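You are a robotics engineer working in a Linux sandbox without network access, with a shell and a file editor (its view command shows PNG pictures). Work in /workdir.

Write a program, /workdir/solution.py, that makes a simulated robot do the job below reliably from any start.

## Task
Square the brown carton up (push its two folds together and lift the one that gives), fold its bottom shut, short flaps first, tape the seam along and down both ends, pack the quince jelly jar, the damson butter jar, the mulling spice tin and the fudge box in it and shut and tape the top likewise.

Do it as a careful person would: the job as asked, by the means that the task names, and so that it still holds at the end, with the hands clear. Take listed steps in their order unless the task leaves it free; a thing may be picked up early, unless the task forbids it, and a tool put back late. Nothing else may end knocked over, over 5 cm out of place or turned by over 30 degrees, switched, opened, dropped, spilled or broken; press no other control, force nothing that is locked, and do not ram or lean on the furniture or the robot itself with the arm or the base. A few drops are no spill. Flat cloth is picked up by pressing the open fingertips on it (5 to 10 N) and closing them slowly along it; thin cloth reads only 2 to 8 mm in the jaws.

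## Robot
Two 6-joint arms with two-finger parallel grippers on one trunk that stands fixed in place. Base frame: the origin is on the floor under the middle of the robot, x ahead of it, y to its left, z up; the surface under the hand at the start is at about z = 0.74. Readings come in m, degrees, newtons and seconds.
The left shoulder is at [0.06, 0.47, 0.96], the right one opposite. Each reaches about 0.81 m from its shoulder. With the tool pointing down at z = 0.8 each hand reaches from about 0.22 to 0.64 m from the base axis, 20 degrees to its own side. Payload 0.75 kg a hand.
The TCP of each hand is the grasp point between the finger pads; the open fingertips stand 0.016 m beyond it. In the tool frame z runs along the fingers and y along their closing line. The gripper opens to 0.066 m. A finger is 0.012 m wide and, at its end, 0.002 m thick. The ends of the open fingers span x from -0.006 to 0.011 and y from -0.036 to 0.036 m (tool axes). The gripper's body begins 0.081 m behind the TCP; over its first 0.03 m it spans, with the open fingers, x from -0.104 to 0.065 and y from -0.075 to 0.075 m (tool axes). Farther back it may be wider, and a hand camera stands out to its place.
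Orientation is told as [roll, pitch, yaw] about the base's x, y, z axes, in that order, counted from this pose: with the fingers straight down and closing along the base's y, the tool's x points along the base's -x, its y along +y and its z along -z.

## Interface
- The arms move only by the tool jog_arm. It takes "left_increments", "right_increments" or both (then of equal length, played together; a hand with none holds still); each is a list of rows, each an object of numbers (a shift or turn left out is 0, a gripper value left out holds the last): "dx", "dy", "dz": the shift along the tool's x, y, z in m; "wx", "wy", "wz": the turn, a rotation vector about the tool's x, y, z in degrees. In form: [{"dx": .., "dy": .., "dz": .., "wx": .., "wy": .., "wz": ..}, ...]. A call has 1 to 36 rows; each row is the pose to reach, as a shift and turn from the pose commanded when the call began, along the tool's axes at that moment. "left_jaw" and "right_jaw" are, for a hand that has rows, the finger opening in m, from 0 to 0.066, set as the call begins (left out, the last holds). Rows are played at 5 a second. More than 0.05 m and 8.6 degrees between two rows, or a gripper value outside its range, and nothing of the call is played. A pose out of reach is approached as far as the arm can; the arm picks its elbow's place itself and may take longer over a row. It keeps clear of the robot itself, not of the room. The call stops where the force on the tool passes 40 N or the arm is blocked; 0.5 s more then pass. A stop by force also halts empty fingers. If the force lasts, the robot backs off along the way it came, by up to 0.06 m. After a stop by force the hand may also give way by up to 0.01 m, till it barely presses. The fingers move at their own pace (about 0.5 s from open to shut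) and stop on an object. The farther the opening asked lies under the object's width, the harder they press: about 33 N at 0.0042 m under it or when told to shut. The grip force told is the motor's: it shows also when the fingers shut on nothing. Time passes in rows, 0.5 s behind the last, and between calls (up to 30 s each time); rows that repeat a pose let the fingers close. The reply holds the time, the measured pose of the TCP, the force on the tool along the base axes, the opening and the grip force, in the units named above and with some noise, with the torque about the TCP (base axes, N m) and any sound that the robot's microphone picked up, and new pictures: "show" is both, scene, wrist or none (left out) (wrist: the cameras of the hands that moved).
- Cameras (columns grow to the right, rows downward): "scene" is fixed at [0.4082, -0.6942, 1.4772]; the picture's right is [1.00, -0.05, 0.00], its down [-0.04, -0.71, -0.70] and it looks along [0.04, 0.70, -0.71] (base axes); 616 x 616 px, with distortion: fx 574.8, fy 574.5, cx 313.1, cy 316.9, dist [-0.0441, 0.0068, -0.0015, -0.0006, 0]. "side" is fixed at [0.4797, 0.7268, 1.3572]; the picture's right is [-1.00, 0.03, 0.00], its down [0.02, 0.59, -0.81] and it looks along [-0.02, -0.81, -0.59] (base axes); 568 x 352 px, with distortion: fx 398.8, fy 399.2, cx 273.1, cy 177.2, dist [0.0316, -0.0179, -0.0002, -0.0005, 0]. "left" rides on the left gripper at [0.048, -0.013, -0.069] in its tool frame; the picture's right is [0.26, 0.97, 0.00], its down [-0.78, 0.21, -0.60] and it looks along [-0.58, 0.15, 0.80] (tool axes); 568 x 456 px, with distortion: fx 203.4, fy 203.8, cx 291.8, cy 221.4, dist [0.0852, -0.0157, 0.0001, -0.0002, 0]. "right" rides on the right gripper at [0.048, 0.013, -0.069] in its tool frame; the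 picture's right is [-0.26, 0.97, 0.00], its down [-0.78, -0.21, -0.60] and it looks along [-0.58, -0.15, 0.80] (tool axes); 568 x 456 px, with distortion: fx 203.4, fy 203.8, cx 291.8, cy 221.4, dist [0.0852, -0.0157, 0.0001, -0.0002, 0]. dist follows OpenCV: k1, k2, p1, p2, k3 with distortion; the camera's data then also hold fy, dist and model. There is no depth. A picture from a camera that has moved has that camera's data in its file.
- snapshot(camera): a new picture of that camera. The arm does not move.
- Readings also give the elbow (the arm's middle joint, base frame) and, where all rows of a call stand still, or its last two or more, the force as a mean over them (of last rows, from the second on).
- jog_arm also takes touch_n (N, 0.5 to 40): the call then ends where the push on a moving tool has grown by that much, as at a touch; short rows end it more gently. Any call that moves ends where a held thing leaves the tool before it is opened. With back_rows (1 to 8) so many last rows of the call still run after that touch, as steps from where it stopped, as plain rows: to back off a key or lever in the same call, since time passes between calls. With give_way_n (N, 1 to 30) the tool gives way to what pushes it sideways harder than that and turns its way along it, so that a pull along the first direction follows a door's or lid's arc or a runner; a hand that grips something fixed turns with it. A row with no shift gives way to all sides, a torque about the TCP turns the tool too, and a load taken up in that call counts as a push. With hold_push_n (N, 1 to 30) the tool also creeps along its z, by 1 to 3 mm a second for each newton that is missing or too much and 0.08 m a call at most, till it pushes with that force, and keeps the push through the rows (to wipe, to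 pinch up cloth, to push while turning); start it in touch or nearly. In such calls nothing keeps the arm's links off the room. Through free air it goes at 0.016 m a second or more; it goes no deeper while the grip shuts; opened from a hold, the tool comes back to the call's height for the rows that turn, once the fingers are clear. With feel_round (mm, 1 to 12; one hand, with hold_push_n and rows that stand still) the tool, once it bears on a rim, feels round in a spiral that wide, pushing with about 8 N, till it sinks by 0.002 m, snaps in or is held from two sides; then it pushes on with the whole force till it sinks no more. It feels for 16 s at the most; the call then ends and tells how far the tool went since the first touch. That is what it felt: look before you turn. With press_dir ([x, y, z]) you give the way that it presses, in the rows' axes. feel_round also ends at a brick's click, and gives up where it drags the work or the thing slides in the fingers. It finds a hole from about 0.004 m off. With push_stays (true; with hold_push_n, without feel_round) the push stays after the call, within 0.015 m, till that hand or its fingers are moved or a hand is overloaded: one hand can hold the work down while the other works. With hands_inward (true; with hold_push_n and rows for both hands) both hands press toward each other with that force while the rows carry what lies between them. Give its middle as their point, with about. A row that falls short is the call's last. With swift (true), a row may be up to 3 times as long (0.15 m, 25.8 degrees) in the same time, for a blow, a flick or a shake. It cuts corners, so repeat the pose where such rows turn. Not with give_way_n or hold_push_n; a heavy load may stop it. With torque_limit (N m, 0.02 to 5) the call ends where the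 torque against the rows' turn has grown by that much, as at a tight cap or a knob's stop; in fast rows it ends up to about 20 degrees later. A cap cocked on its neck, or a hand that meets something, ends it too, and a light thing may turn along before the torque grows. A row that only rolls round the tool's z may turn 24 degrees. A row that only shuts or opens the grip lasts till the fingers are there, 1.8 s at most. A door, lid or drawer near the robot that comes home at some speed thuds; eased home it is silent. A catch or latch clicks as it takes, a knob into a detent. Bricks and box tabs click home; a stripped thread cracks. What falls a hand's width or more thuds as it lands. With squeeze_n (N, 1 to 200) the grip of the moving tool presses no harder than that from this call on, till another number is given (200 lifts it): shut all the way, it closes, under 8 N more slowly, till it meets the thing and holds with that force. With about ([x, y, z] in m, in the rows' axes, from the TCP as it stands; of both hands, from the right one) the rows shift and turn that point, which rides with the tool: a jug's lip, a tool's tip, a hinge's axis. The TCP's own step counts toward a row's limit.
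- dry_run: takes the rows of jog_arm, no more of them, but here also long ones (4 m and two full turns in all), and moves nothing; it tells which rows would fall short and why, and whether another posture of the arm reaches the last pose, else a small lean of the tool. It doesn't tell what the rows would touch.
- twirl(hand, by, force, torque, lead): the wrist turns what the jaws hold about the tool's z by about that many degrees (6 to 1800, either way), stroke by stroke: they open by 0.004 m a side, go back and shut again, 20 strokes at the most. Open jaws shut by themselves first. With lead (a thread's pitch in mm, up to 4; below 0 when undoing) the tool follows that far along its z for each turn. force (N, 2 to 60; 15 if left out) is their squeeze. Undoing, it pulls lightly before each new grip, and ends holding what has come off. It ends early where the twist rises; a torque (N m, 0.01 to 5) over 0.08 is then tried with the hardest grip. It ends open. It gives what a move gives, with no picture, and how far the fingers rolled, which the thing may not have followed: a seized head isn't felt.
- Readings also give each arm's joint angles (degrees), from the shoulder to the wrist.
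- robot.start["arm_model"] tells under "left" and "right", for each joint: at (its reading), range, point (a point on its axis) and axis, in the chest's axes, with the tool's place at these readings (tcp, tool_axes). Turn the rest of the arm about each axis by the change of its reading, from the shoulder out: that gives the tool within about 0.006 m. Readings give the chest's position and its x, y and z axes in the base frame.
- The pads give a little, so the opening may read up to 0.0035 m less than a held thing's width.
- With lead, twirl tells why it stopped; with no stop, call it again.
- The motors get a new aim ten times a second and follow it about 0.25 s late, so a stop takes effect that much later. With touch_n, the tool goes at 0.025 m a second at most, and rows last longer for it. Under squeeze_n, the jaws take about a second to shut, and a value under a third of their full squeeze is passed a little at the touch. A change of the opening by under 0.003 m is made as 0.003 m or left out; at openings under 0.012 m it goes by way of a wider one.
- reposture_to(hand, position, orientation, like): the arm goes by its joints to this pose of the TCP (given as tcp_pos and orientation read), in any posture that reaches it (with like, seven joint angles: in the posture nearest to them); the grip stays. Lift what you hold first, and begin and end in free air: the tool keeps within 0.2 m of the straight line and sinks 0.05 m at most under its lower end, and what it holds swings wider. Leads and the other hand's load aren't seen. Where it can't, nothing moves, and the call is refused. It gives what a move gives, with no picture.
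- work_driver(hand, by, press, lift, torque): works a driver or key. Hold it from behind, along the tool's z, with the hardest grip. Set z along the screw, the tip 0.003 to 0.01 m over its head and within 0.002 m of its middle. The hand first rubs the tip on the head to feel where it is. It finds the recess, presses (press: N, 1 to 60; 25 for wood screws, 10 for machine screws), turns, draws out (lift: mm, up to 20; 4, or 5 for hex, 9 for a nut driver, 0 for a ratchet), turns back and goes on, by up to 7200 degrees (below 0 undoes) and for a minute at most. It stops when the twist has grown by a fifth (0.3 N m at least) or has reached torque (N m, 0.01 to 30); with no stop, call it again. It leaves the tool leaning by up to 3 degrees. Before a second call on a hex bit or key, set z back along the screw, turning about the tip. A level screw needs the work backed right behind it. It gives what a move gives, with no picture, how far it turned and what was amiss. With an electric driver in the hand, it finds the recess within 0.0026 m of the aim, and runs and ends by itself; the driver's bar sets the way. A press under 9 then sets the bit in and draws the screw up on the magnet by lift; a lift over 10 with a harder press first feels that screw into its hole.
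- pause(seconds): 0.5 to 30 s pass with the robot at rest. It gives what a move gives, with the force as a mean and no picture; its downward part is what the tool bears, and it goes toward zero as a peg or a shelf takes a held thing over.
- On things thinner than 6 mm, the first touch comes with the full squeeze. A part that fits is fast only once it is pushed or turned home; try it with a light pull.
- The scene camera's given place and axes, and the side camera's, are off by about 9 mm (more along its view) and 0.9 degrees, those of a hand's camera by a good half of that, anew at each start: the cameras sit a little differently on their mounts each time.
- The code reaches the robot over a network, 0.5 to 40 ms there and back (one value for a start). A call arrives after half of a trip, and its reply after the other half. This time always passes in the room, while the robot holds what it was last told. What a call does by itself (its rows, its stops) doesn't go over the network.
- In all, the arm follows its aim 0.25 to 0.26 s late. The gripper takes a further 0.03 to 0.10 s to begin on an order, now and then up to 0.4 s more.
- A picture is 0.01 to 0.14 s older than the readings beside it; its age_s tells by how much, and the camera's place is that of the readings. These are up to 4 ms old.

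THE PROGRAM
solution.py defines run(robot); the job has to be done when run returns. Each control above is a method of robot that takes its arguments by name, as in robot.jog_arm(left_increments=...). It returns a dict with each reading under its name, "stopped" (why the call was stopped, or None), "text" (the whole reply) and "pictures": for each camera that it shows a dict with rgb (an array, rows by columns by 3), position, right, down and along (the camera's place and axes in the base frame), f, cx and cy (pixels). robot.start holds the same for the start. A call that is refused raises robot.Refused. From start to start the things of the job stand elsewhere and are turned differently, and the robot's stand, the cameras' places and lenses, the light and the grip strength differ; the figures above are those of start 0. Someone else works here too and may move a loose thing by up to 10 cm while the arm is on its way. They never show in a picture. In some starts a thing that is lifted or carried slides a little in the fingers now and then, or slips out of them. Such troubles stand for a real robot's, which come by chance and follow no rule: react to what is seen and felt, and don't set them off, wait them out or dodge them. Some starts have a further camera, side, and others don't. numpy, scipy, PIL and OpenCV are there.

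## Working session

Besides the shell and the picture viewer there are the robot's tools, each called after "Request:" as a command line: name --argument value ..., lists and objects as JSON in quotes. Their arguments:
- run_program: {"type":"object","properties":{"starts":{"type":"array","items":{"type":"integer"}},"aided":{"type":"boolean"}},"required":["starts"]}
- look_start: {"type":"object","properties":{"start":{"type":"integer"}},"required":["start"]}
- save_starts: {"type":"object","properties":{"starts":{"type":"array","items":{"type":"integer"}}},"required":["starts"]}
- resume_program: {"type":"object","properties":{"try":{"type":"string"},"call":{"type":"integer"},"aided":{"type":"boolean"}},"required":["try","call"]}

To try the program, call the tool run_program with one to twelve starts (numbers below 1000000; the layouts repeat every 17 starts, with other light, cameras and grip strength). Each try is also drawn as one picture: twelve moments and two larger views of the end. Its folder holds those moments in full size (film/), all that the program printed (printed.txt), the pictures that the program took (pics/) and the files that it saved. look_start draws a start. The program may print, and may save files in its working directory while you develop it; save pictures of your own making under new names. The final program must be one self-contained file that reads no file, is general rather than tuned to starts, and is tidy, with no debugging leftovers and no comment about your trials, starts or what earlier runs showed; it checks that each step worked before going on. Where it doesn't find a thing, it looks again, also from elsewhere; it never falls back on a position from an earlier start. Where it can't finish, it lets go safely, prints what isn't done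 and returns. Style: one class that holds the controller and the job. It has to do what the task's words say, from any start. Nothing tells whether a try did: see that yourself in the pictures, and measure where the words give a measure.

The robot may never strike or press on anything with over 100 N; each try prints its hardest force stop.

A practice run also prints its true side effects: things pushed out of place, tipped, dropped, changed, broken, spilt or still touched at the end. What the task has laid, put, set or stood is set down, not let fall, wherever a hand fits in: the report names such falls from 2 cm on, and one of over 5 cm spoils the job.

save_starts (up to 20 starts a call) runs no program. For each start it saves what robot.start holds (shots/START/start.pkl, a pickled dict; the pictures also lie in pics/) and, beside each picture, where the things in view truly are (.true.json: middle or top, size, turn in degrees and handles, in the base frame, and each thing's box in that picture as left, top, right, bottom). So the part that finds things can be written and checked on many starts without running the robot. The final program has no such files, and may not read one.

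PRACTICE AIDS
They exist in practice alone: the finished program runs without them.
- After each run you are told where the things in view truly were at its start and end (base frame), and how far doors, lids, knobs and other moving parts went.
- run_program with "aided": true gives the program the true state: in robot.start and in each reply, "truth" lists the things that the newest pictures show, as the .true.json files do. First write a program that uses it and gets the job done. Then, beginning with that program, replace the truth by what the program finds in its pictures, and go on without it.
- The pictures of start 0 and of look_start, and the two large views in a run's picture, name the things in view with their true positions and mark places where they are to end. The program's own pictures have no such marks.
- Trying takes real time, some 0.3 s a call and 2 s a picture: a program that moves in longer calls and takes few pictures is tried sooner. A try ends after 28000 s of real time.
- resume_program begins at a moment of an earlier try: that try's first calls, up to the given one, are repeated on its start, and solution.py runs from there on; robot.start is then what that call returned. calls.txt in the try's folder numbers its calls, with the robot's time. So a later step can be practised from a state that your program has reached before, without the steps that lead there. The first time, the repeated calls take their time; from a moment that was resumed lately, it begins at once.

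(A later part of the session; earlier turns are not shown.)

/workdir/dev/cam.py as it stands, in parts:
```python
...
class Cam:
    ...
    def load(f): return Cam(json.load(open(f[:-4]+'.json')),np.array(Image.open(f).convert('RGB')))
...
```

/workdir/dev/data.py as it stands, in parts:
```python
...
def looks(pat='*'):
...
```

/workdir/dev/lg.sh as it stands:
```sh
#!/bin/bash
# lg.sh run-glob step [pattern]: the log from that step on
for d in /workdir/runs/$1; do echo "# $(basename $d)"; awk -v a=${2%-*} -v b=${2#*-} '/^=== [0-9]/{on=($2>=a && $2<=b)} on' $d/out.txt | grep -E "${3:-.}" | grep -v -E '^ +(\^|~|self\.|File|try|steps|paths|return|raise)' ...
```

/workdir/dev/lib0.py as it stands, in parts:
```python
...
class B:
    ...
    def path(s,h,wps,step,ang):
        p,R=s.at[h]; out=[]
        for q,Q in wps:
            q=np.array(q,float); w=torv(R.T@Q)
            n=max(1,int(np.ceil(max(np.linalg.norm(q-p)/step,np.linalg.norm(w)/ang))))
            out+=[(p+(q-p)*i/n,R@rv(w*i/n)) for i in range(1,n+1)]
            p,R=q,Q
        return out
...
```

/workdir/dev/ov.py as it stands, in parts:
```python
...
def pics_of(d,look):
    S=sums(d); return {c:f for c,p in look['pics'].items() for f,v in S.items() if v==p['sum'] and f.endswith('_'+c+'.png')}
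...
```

```bash
cd /workdir/dev; W=220 ./lg.sh 077_start410 9-10 | tail -70; cat /workdir/src/w_dev.py | sed -n 1,230p
```

```text
# 077_start410
=== 9 pack the fudge box call=252 W=653
[253] pick:1678(381,-120,792) A2 t89 sk0 F0 L-50 N0 R-55 |l e=[0 -1 -1] F=[-14 5 -1] w=66
 refine#34 fud[461 284]ERR[-2 0]-1 1.80
[257] pick:1680(381,-120,792) A2 t89 sk0 F0 L-50 N0 R-55 |l e=[-1 -1 4] F=[3 -1 5] w=66
 refine#35 fud[460 285]ERR[-3 1]2 1.44
[261] pick:1682(381,-120,792) A2 t89 sk0 F0 L-50 N0 R-55 |l e=[1 -2 2] F=[3 -2 5] w=66
[262] pick:1683(381,-120,792) A2 t89 sk0 F0 L-50 N0 R-55 |l e=[0 -2 0] F=[-1 1 4] w=50
[263] pick:1684(381,-120,792) A2 t89 sk0 F0 L-50 N0 R-55 |l e=[1 0 -4] F=[0 -1 -10] w=50 fud[466 286 926]t1
[264] shift_sideways:1663(381,-120,792) A2 t89 sk0 F0 N0 R-55 |r e=[0 -1 -1] F=[-8 -2 6] w=66 fud[466 286 928]t1
[265] shift_sideways:1665(379,-32,796) A0 t91 sk-1 F0 N0 R-54 |r e=[1 0 2] F=[-8 -6 6] w=66 fud[466 286 929]t1
[266] shift_sideways:1666(379,-31,796) A0 t91 sk-1 F0 L-50 N0 R-54 |r e=[2 -1 -3] F=[0 0 -8] w=66 fud[467 286 930]t0
 see#36 ag[45 12 53 67] 0.6s [377 -31] A0 sk-1 fl[-1 -52 -2 -54] ERR[-2 0 0 0][-1 -2 -2 1]
[271] place:1708(379,-31,796) A0 t91 sk-1 F0 L-50 N0 R-54 |l e=[2 1 -2] F=[-12 10 -6] w=49 fud[383 109 958]t9
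 see#37 ag[46 8 -54 68] 3.9s [376 -31] A0 sk-1 fl[-2 -52 -2 -53] ERR[-3 0 0 0][-2 -2 -2 1]
[276] place:1711(379,-31,796) A0 t91 sk-1 F0 L-50 N0 R-54 |l e=[-2 2 0] F=[-12 20 0] w=49 fud[435 -46 825]t22
[277] place:1712(379,-31,796) A0 t91 sk-1 F0 L-50 N0 R-54 |l e=[0 1 -1] F=[-12 21 1] w=49 fud[437 -47 778]t22
[278] place:1716(379,-34,792) A0 t89 sk-1 F0 L-50 N0 R-54 |l e=[0 1 -1] F=[-8 15 3] w=63
[279] place:1717(379,-34,792) A0 t89 sk-1 F0 L-50 N0 R-54 |l e=[2 1 -5] F=[-1 0 -7] w=63
 packed#38 fudge box True
[281] place:1720(379,-34,792) A0 t89 sk-1 F0 L-50 N0 R-54 |l e=[0 0 -4] F=[13 -12 2] w=63
 see#39 ag[51 2 43 65] 0.5s [376 -35] A0 sk-1 fl[-1 -51 -2 -56] ERR[-3 -1 0 0][-1 -1 -2 -1] fud[64 -12 19]t1
=== 10 pack the spice tin call=285 W=721
[286] pick:1678(379,-34,792) A0 t89 sk-1 F0 L-50 N0 R-54 |l e=[-1 -1 1] F=[-15 9 -3] w=66
 refine#40 spi[536 239]ERR[-4 2] 1.55
[290] pick:1680(379,-34,792) A0 t89 sk-1 F0 L-50 N0 R-54 |l e=[-1 -2 3] F=[3 -2 5] w=66
 refine#41 spi[534 237]ERR[45 21] 1.67
[294] pick:1682(379,-34,792) A0 t89 sk-1 F0 L-50 N0 R-54 |l e=[1 0 2] F=[3 -2 6] w=66
[295] pick:1683(379,-34,792) A0 t89 sk-1 F0 L-50 N0 R-54 |l e=[0 0 -1] F=[-5 3 3] w=0
 RETRY the spice tin is not in the jaws
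[296] back_off:996(379,-34,792) A0 t89 sk-1 F0 L-50 N0 R-54 |l e=[1 1 -1] F=[2 -1 0] w=66
[297] back_off:998(379,-34,792) A0 t89 sk-1 F0 L-50 N0 R-54 |l e=[0 -2 -4] F=[-1 1 -8] w=66
[298] pick:1678(379,-34,792) A0 t89 sk-1 F0 L-50 N0 R-54 |l e=[3 -3 4] F=[1 1 4] w=66
 refine#42 spi[309 36]ERR[-174 -177] 0.00
[302] look_twice:841(379,-34,792) A0 t89 sk-1 F0 L-50 N0 R-54 |l e=[1 -5 -6] F=[17 -10 0] w=66 |r e=[0 0 -2] F=[2 1 -8] w=66
 refine#43 spi[538 233]ERR[55 20] 0.88
[306] look_twice:844(379,-34,792) A0 t89 sk-1 F0 L-50 N0 R-54 |l e=[-1 -4 0] F=[-15 9 -1] w=66 |r e=[-1 1 1] F=[0 0 5] w=66
[307] pick:1680(379,-34,792) A0 t89 sk-1 F0 L-50 N0 R-54 |l e=[1 -2 1] F=[2 -2 5] w=66
 refine#44 spi[427 299]ERR[-56 86] 0.16
[311] look_twice:841(379,-34,792) A0 t89 sk-1 F0 L-50 N0 R-54 |r e=[0 0 -3] F=[1 -1 -8] w=66
 refine#45 spi[401 110]ERR[-82 -103] 0.00
[315] look_twice:844(379,-34,792) A0 t89 sk-1 F0 L-50 N0 R-54 |r e=[-1 -2 0] F=[0 0 5] w=66
 RETRY the spice tin is not to be seen
[316] back_off:996(379,-34,792) A0 t89 sk-1 F0 L-50 N0 R-54 |l e=[0 -2 -1] F=[0 -1 4] w=66
[317] back_off:998(379,-34,792) A0 t89 sk-1 F0 L-50 N0 R-54 |l e=[1 -2 -4] F=[1 -1 -6] w=66
[318] pick:1678(379,-34,792) A0 t89 sk-1 F0 L-50 N0 R-54 |l e=[1 0 0] F=[2 -2 6] w=66
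 refine#46 spi[313 34]ERR[-170 -179] 0.00
[322] look_twice:841(379,-34,792) A0 t89 sk-1 F0 L-50 N0 R-54 |l e=[1 -1 -4] F=[16 -10 1] w=66 |r e=[0 -2 -5] F=[0 0 -7] w=66
 refine#47 spi[414 312]ERR[-69 99] 0.17
[326] look_twice:844(379,-34,792) A0 t89 sk-1 F0 L-50 N0 R-54 |l e=[0 -1 0] F=[-16 9 0] w=66 |r e=[-1 -2 -1] F=[1 0 5] w=66
 RETRY the spice tin is not to be seen
[327] back_off:996(379,-34,792) A0 t89 sk-1 F0 L-50 N0 R-54 |l e=[1 -1 0] F=[-14 8 -2] w=66
[328] back_off:998(379,-34,792) A0 t89 sk-1 F0 L-50 N0 R-54 |l e=[2 -2 -4] F=[0 0 -9] w=66
[329] pick:1678(379,-34,792) A0 t89 sk-1 F0 L-50 N0 R-54 |l e=[0 0 2] F=[2 -1 6] w=66
 refine#48 spi[543 229]ERR[60 16] 0.84
[333] pick:1680(379,-34,792) A0 t89 sk-1 F0 L-50 N0 R-54 |l e=[0 -1 1] F=[3 -3 5] w=66
 refine#49 spi[431 306]ERR[-52 93] 0.08
[337] look_twice:841(379,-34,792) A0 t89 sk-1 F0 L-50 N0 R-54 |r e=[3 -2 -3] F=[0 0 -8] w=66
 refine#50 spi[406 109]ERR[-77 -104] 0.00
[341] look_twice:844(379,-34,792) A0 t89 sk-1 F0 L-50 N0 R-54 |r e=[1 1 1] F=[1 0 4] w=66
=== FAILED Traceback (most recent call last):
 action()
RuntimeError: the spice tin is not to be seen
[346] back_off:996(379,-34,792) A0 t89 sk-1 F0 L-50 N0 R-54 |r e=[2 1 0] F=[1 1 7] w=66
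[347] back_off:998(379,-34,792) A0 t89 sk-1 F0 L-50 N0 R-54 |r e=[1 -1 -3] F=[1 0 -8] w=66
[348] back_off:996(379,-34,792) A0 t89 sk-1 F0 L-50 N0 R-54 |l e=[0 0 -2] F=[0 0 5] w=66
[349] back_off:998(379,-34,792) A0 t89 sk-1 F0 L-50 N0 R-54 |l e=[0 -2 -5] F=[0 0 -8] w=66


# ======================================================================== development wrapper
import glob, os, pickle, time, traceback


def rpy_of(axes):
    return Rotation.from_matrix(axes @ TOOL_DOWN).as_euler('xyz', degrees=True)


def true_standing(T):
    c = T['brown carton']; A = (c['yaw'] + 90) % 180 - 90; P = {'front': np.array(c['centre'][:2])}
    for k in ('left', 'right', 'back'):
        for n, f in ((k + ' wall', 'centre'), (k + ' bottom flap', 'pivot'), (k + ' top flap', 'pivot')):
            if n in T: P[k] = np.array(T[n][f][:2]); break
    if 'back' in P: m = (P['front'] + P['back']) / 2
    elif 'left' in P and 'right' in P: m = (P['left'] + P['right']) / 2
    else: m = np.array(T['inside']['top'][:2])
    d = rot_z(-A)[:2, :2] @ (P['front'] - m); skew = np.degrees(np.arctan(d[0] / d[1]))
    flaps = {}
    for n, t in T.items():
        if 'flap' in n and t['pivot'][2] > c['centre'][2]:
            d = rot_z(-A)[:2, :2] @ (np.array(t['pivot'][:2]) - m)
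            flaps[(FAR if d[0] > 0 else NEAR) if n.split()[0] in ('left', 'right') else (LEFT if d[1] > 0 else RIGHT)] = t['now']
    return m, A, skew, flaps


def true_opening(T):
    return T['left wall']['now'] if 'left wall' in T else T['right wall']['now'] if 'right wall' in T else 180 - T['back wall']['now'] if 'back wall' in T else np.nan


def true_roller(T, centre, turn, rim, guess):
    from scipy.optimize import least_squares
    t = T.get('red tape gun')
    if not t or 'handles' not in t: return None
    d = np.subtract(t['handles'][0], t['centre'])
    def res(r):
        G = guess @ from_rotvec(r)
        return np.r_[(G @ [-.093, -.0165, 0] - d) * 2000, (np.degrees(np.arccos(G[2, 2])) - t['tilt']) / .3, ((np.degrees(np.arctan2(G[1, 0], G[0, 0])) - t['yaw'] + 180) % 360 - 180) * np.hypot(G[0, 0], G[1, 0]) / .4, r / 15]
    G = guess @ from_rotvec(least_squares(res, np.zeros(3)).x); M = rot_z(turn); g = M.T @ G
    return (t['centre'] + G @ GUN_ROLLER - vec(*centre, rim)) @ M, np.degrees(np.arctan2(g[0, 0], -g[2, 0])), round(np.degrees(np.arcsin(g[0, 2])))


TRUE_NAME = {'fudge box': 'fudge box', 'spice tin': 'mulling spice tin', 'quince jar': 'quince jelly jar', 'damson jar': 'damson butter jar'}


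class Logged(CartonPacker):
    KEEP = ('robot', 'out', 'log', 'reading', 'began', 'looks', 'T')

    def __init__(self, robot):
        self.n = 0; self.out = open('out.txt', 'w'); self.log = []; self.looks = []; self.began = time.time(); self.T = {}; self.first = 0; self.sounds = []
        self.note_truth(robot.start)
        super().__init__(robot)
        if robot.start['time'] > 0:
            key = self.key(robot.start)
            best = (1e9,)
            for f in sorted(glob.glob('/workdir/runs/*/states.pkl'))[::-1]:
                for k, v in pickle.load(open(f, 'rb')).items():
                    d = np.abs(np.subtract(k, key)); d = max(d[0] * 0.002, d[1:].max())
                    if d < best[0]: best = (d, f, v)
            if best[0] > 0.006: raise SystemExit('no state for ' + str(key))
            self.__dict__.update(best[2]); self.say('resumed', best[:2], self.first)

    @staticmethod
    def key(r): return (round(r['time'], 1), *r['left_tcp_pos'], *r['right_tcp_pos'])

    def say(self, *a): print(*a, file=self.out, flush=True)

    def note_truth(self, reply):
        if 'truth' in reply: self.T = {t['name'].replace('brown carton ', ''): t for t in reply['truth']}

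    def truth_text(self):
        T, o = self.T, ''
        if 'brown carton' in T:
            c = T['brown carton']
            if 60 < c['tilt'] < 120:
                try:
                    m, A, sk, fl = true_standing(T)
                    o += f"S({m[0]*1000:.0f},{m[1]*1000:.0f},{c['centre'][2]*1000:.0f}) A{A:.0f} t{c['tilt']} sk{sk:.0f} " + ' '.join('FLNR'[k] + f'{v:.0f}' for k, v in sorted(fl.items()))
                except Exception: o += 'S?'
            else: o += f"C({c['centre'][0]*1000:.0f},{c['centre'][1]*1000:.0f},{c['centre'][2]*1000:.0f}) y{c['yaw']:.0f} t{c['tilt']} th{true_opening(T):.0f}"
        return o

    def call(self, control, **arguments):
        reply = super().call(control, **arguments); self.n += 1; self.note_truth(reply)
        self.sounds += [x.strip() for line in reply.get('text', '').splitlines() if line.startswith('heard:') for x in line[6:].split(',')]
        self.log.append(dict(n=self.n, control=control, L={k: v for k, v in reply.items() if k != 'pictures'}))
        if control == 'jog_arm': self.pending = [h for h in HANDS if h + '_increments' in arguments]
        return reply

    def move(self, *a, **k):
        import sys
        f = sys._getframe(1)
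        while f.f_code.co_name in ('move', 'grip', 'feel', 'take', 'release', 'after_stop', 'carry', 'drag'): f = f.f_back
        n = len(self.sounds)
        try: super().move(*a, **k)
        finally:
            L = self.reading; s = f"[{self.n}] {f.f_code.co_name}:{f.f_lineno} t={L['time']} {self.truth_text()}"
            for h in HANDS:
                if k.get(h) is not None: s += f" |{h[0]} e={np.round(self.lag(h)*1000).astype(int)} F={np.round(L[h+'_wrist_force']).astype(int)} w={L[h+'_grip_width']*1000:.0f}"
            if self.sounds[n:]: s += ' HEARD ' + ','.join(self.sounds[n:])
            if L.get('stopped'): s += ' STOP ' + L['stopped'][:90]
            self.say(s + self.extra())
            self.log[-1]['goal'] = dict(self.goal); self.log[-1]['at'] = (f.f_code.co_name, f.f_lineno)
        key = self.first, f.f_code.co_name
        if key in FAULTS:
            FAULTS[key] -= 1
            if FAULTS[key] == 0: raise RuntimeError('injected')

    def inspect(self):
        self.move(right=[(self.at(0.1, -0.2, 0.15), aim(self.turn + 90, 20)), (self.at(0.17, -0.1, 0.05), aim(self.turn + 100, 25))], swing=True)
        self.shoot('right', 'scene')

    def extra(self):
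        s = ''
        if self.gun_lifted and self.T.get('red tape gun', {}).get('tilt', 0) > 65:
            r = true_roller(self.T, self.centre, self.turn, self.rim, self.pose('right')[1] @ gun_in_hand(self.gun_seat)[1])
            if r: s += f" roller{np.round(r[0]*1000).astype(int)}/{np.round((self.roller()-r[0])*1000).astype(int)} l{r[1]:.0f} k{r[2]}"
        elif self.T.get('red tape gun', {}).get('tilt', 0) > 1: t = self.T['red tape gun']; s += f" G{t['centre']} y{t['yaw']} t{t['tilt']}"
        for k, n in TRUE_NAME.items():
            t = self.T.get(n)
            if t and (t['foot_top_z'][0] > .7495 or t['tilt'] > 1): s += f" {k[:3]}{np.round(np.array(t['centre'])*1000).astype(int)}t{t['tilt']}"
        return s

    def work(self):
        S = {}; steps = self.steps()
        try:
            for i in range(self.first, min(len(steps), LAST + 1)):
                self.first = i
                if self.n:
                    S[self.key(self.reading)] = pickle.loads(pickle.dumps({k: v for k, v in self.__dict__.items() if k not in self.KEEP}))
                    pickle.dump(S, open('states.pkl', 'wb'))
                self.say(f'=== {i} {steps[i][0]} call={self.n} t={self.reading["time"]} W={time.time()-self.began:.0f}')
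                steps[i][1]()
            self.say('=== END', self.reading['time'])
            if INSPECT and i == 18 and 'Fake' not in str(self.robot): self.inspect()
        except Exception:
            self.say('=== FAILED', traceback.format_exc()[-900:])
            if 'Fake' in str(self.robot): raise
            for c in self.robot.start['pictures']: self.call('snapshot', camera=c)
            self.let_go()
        finally:
            pickle.dump(self.log, open('log.pkl', 'wb')); pickle.dump(self.looks, open('looks.pkl', 'wb'))


class Watched(Logged):
    """Logs what the eyes find beside the truth, and keeps the looks."""

    def note_truth(self, reply):
        super().note_truth(reply)

    def shoot(self, *names):
        import sys
        f = sys._getframe(1)
        while f.f_code.co_name.split('_')[0] in ('see', 'find', 'look', '<lambda>'): f = f.f_back
        T, pics, views = {}, {}, []
        for c in names:
            if c not in self.cameras: continue
            p = self.call('snapshot', camera=c)['pictures'][c]; T.update(self.T); views.append(self.view_of(c, p))
            pics[c] = {k: v for k, v in p.items() if k != 'rgb'}; pics[c]['sum'] = int(p['rgb'].sum())
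        self.T = T
        self.looks.append(dict(tag=sys._getframe(1).f_code.co_name, at=(f.f_code.co_name, f.f_lineno), step=self.first, n=self.n, T=T, pics=pics, L={k: v for k, v in self.reading.items() if k not in ('pictures', 'truth')},
                               me=pickle.dumps({k: v for k, v in self.__dict__.items() if k not in self.KEEP})))
        return views

    def see_carton(self, *a, **k):
        t = time.process_time(); self.agreement = np.zeros(4); ok = super().see_carton(*a, **k); FITS.clear(); i = lambda v: np.round(v).astype(int)
        self.looks[-1].setdefault('calls', []).append((a[:3], {x: y for x, y in k.items() if x != 'views'})); self.looks[-1]['after'] = self.state.copy()
        s = f"   see#{len(self.looks)-1} {'' if ok else 'LOST '}ag{i(self.agreement)} {time.process_time()-t:.1f}s {i(self.centre*1000)} A{self.turn:.0f} sk{self.skew:.0f}" + (f" fl{i(self.flaps)}" if self.rim else '')
        try:
            c = self.T['brown carton']
            if self.rim is None: e = np.r_[(self.centre - c['centre'][:2]) * 1000, self.turn - c['yaw'] - 90, self.skew + 90 - true_opening(self.T)]; fe = ''
            else:
                m, A, sk, fl = true_standing(self.T); e = np.r_[(self.centre - m) * 1000, self.turn - A, self.skew - sk]; fe = i([self.flaps[k] - fl.get(k, self.flaps[k]) for k in range(4)])
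            s += f" ERR{i(e)}{fe}" + (' BAD' if np.abs(e[:2]).max() > 9 or abs(e[2]) > 3 else '') + self.inside_text()
        except Exception: pass
        self.say(s); return ok

    def fit_carton(self, *a):
        FITS.append(super().fit_carton(*a)); return FITS[-1]

    def fit_one_by_one(self, *a):
        FITS.append(super().fit_one_by_one(*a)); return FITS[-1]

    def believe(self, state, doubt):
        self.agreement = next((r[2] for r in FITS[::-1] if r[0] is state), np.zeros(4)); super().believe(state, doubt)

    def inside_text(self):
        s = ''
        for k, n in TRUE_NAME.items():
            t = self.T.get(n)
            if t and self.first > 8:
                d = rot_z(-self.turn) @ (vec(*t['centre']) - vec(*self.centre, FLOOR))
                if abs(d[0]) < .12 and abs(d[1]) < .08 and (k == list(GOODS)[min(self.first - 9, 3)] or t['tilt'] or self.first == 13): s += f" {k[:3]}{np.round(d*1000).astype(int)}t{t['tilt']}"
        return s

    def thing_text(self, name, place, yaw):
        t = self.T.get(TRUE_NAME.get(name, 'red tape gun'))
        return f" {name[:3]}{np.round(place[:2]*1000).astype(int)}" + (f"ERR{np.round((place[:2]-t['centre'][:2])*1000).astype(int)}" + (f"{(yaw-t['yaw']+90)%180-90:.0f}" if name in YAWS else '') if t else '')

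    def match_goods(self, *a):
        r = super().match_goods(*a)
        if self.first == 0: self.say(f'   goods#{len(self.looks)-1}', *[self.thing_text(n, p, y) + f' {s:.2f}' for n, (s, p, y) in r.items()])
        return r

    def refine(self, views, name, *a):
        r = super().refine(views, name, *a); self.say(f'   refine#{len(self.looks)-1}', self.thing_text(name, *r[1:]), f'{r[0]:.2f}'); return r

    def see_gun_in_hand(self):
        try: super().see_gun_in_hand()
        finally: self.say(f'   seat#{len(self.looks)-1}', np.round((self.gun_seat - GUN_SEAT) * vec(1e3, 1e3, 1e3, 1, 1, 1)), self.extra())

    def see_packed(self, name, a, b):
        r = super().see_packed(name, a, b); self.say(f'   packed#{len(self.looks)-1}', name, r); return r

    def attempt(self, action):
        def noted():
            try: action()
            except RuntimeError as e: self.say('   RETRY', e); raise
        return super().attempt(noted)


FITS = []
FAULTS = {}
LAST = 99
INSPECT = False


def run(robot):
    Watched(robot).work()
```

```bash
cd /workdir/dev; python3 wall.py "077_*" 5:check_shut,16:check_shut left; cat wall.py
```

```text
"wall.py runs key cam : rectified end walls (a=+-0.1135), b -90..90, h +20..-110"
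import sys,pickle,glob,numpy as np,cv2
from ov import pics_of
from PIL import Image
sys.path.insert(0,'/workdir'); import solution as S
tiles=[]
for run in sys.argv[1].split(','):
 for d in sorted(glob.glob('/workdir/runs/'+run)):
  L=pickle.load(open(d+'/looks.pkl','rb'))
  for key in sys.argv[2].split(','):
    st,k=key.split(':'); c=[l for l in L if l['step']==int(st) and (k.lstrip('-').isdigit() or l['at'][0]==k)]
    if not c: continue
    for l in ([c[int(k)]] if k.lstrip('-').isdigit() else c):
      P=pics_of(d,l); j=S.CartonPacker.__new__(S.CartonPacker); j.__dict__.update(pickle.loads(l['me'])); j.reading=l['L']
      if 'after' in l: j.state=l['after']; j.centre,j.turn=j.state[:2],j.state[2]
      for c in sys.argv[3].split(','):
        if c not in P: continue
        v=j.view_of(c,{**l['pics'][c],'rgb':np.array(Image.open(P[c]).convert('RGB'))}); cam=j.camera(v)
        loc=(cam[0]-j.at(0,0,0))@S.rot_z(j.turn); s=np.sign(loc[0])
        if abs(loc[0])<.14: continue
        b,h=np.meshgrid(np.arange(-90,90,.6),np.arange(20,-110,-.6)); pts=j.at(0,0,0)+np.stack([0*b+s*113.5,s*b,h],-1)/1000@S.rot_z(j.turn).T
        u=np.float32(S.project(v,cam,pts)[0]); o=cv2.remap(np.array(Image.open(P[c]).convert('RGB')),u[...,0],u[...,1],cv2.INTER_CUBIC); o=np.uint8(255*(o/255.)**.6)
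        for hh in (0,25,50,75): cv2.line(o,(0,int((20+hh)/.6)),(14,int((20+hh)/.6)),(0,0,255),2)
        cv2.putText(o,f"{d.split('/')[-1]} {key} {c} {'far' if s>0 else 'near'}",(3,14),0,.42,(0,0,255),1); tiles.append(o)
n=min(5,len(tiles))
while len(tiles)%n: tiles.append(np.zeros_like(tiles[0]))
Image.fromarray(np.vstack([np.hstack(tiles[i:i+n]) for i in range(0,len(tiles),n)])).save('/tmp/m.png')
```

View /tmp/m.png

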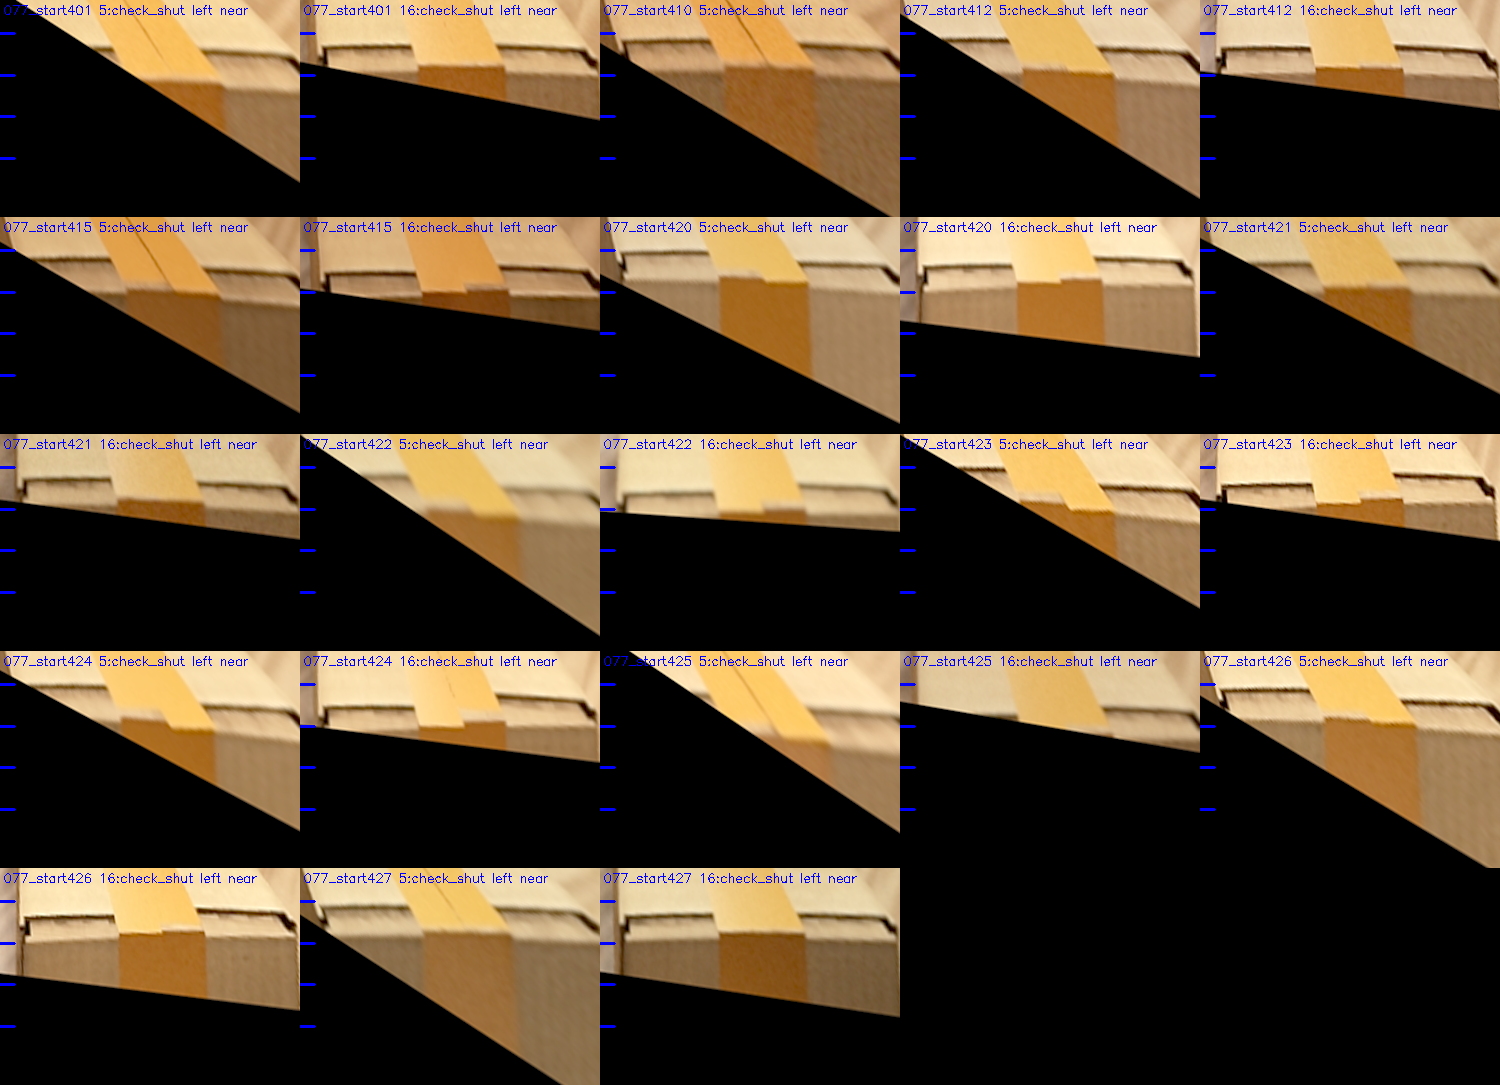

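```bash
cd /workdir/dev; cat ov.py | head -30; cat > /tmp/v.py <<'E'
import sys,pickle,numpy as np,cv2
sys.path.insert(0,'/workdir/dev')
from ov import pics_of
from PIL import Image
d='/workdir/runs/077_start410'; L=pickle.load(open(d+'/looks.pkl','rb'))
t=[]
for k in (41,42,43,44):
    l=L[k]; P=pics_of(d,l); print(k,{n:(np.round(v['centre'],3),v.get('tilt')) for n,v in l['T'].items() if any(w in n for w in('jar','tin'))})
    t.append(np.array(Image.open(P['left']).convert('RGB')))
Image.fromarray(np.vstack([np.hstack(t[:2]),np.hstack(t[2:])])).save('/tmp/m.png')
E
python3 /tmp/v.py
```

```text
"overlay the read arm on a scene/side picture"
import sys,pickle,glob,numpy as np,cv2
from cam import *
import geo
from scipy.spatial.transform import Rotation as R
from PIL import Image
import os
def sums(d):
    if not os.path.exists(d+'/sums.pkl'):
        pickle.dump({f:int(np.array(Image.open(f).convert('RGB')).sum()) for f in sorted(glob.glob(d+'/pics/*.png'))},open(d+'/sums.pkl','wb'))
    return pickle.load(open(d+'/sums.pkl','rb'))
def pics_of(d,look):
    S=sums(d); return {c:f for c,p in look['pics'].items() for f,v in S.items() if v==p['sum'] and f.endswith('_'+c+'.png')}
if __name__=='__main__':
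    ims=[]
    for spec in sys.argv[1:]:
        run,name,idx,cam=spec.split(':'); d='/workdir/runs/'+run
        l=[l for l in pickle.load(open(d+'/looks.pkl','rb')) if l['at'][0]==name][int(idx)]
        c=Cam.load(pics_of(d,l)[cam]); im=cv2.resize(np.uint8(255*(c.rgb/255.)**.55),None,fx=3,fy=3,interpolation=cv2.INTER_CUBIC); r=l['L']
        for h in ('left','right'):
            A=R.from_euler('xyz',r[h+'_orientation'],degrees=True).as_matrix()@np.diag([-1,1,-1.])
            P=r[h+'_tcp_pos']+geo.hand(r[h+'_grip_width'])@A.T
            for u in c.px(np.r_[P,[r[h+'_elbow']],[r[h+'_tcp_pos']-.2*A[:,2]]]):
                if np.isfinite(u).all(): cv2.circle(im,tuple(int(x) for x in u*3+1),2,(0,255,0),-1)
        u=(c.px(np.array(r['right_tcp_pos'])+[0,0,.05])*3).astype(int); im=np.pad(im,((400,400),(400,400),(0,0)))
        ims.append(im[u[1]+50:u[1]+750,u[0]+50:u[0]+750])
    Image.fromarray(np.hstack(ims)).save('/tmp/m.png')
41 {'quince jelly jar': (array([0.487, 0.152, 0.784]), 0), 'damson butter jar': (array([0.41 , 0.199, 0.784]), 0), 'mulling spice tin': (array([0.489, 0.216, 0.773]), 0)}
42 {'quince jelly jar': (array([0.487, 0.152, 0.784]), 0), 'damson butter jar': (array([0.41 , 0.199, 0.784]), 0), 'mulling spice tin': (array([0.483, 0.213, 0.773]), 0)}
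43 {'quince jelly jar': (array([0.487, 0.152, 0.784]), 0), 'damson butter jar': (array([0.41 , 0.199, 0.784]), 0), 'mulling spice tin': (array([0.483, 0.213, 0.773]), 0)}
44 {'quince jelly jar': (array([0.487, 0.152, 0.784]), 0), 'damson butter jar': (array([0.41 , 0.199, 0.784]), 0), 'mulling spice tin': (array([0.483, 0.213, 0.773]), 0)}
```

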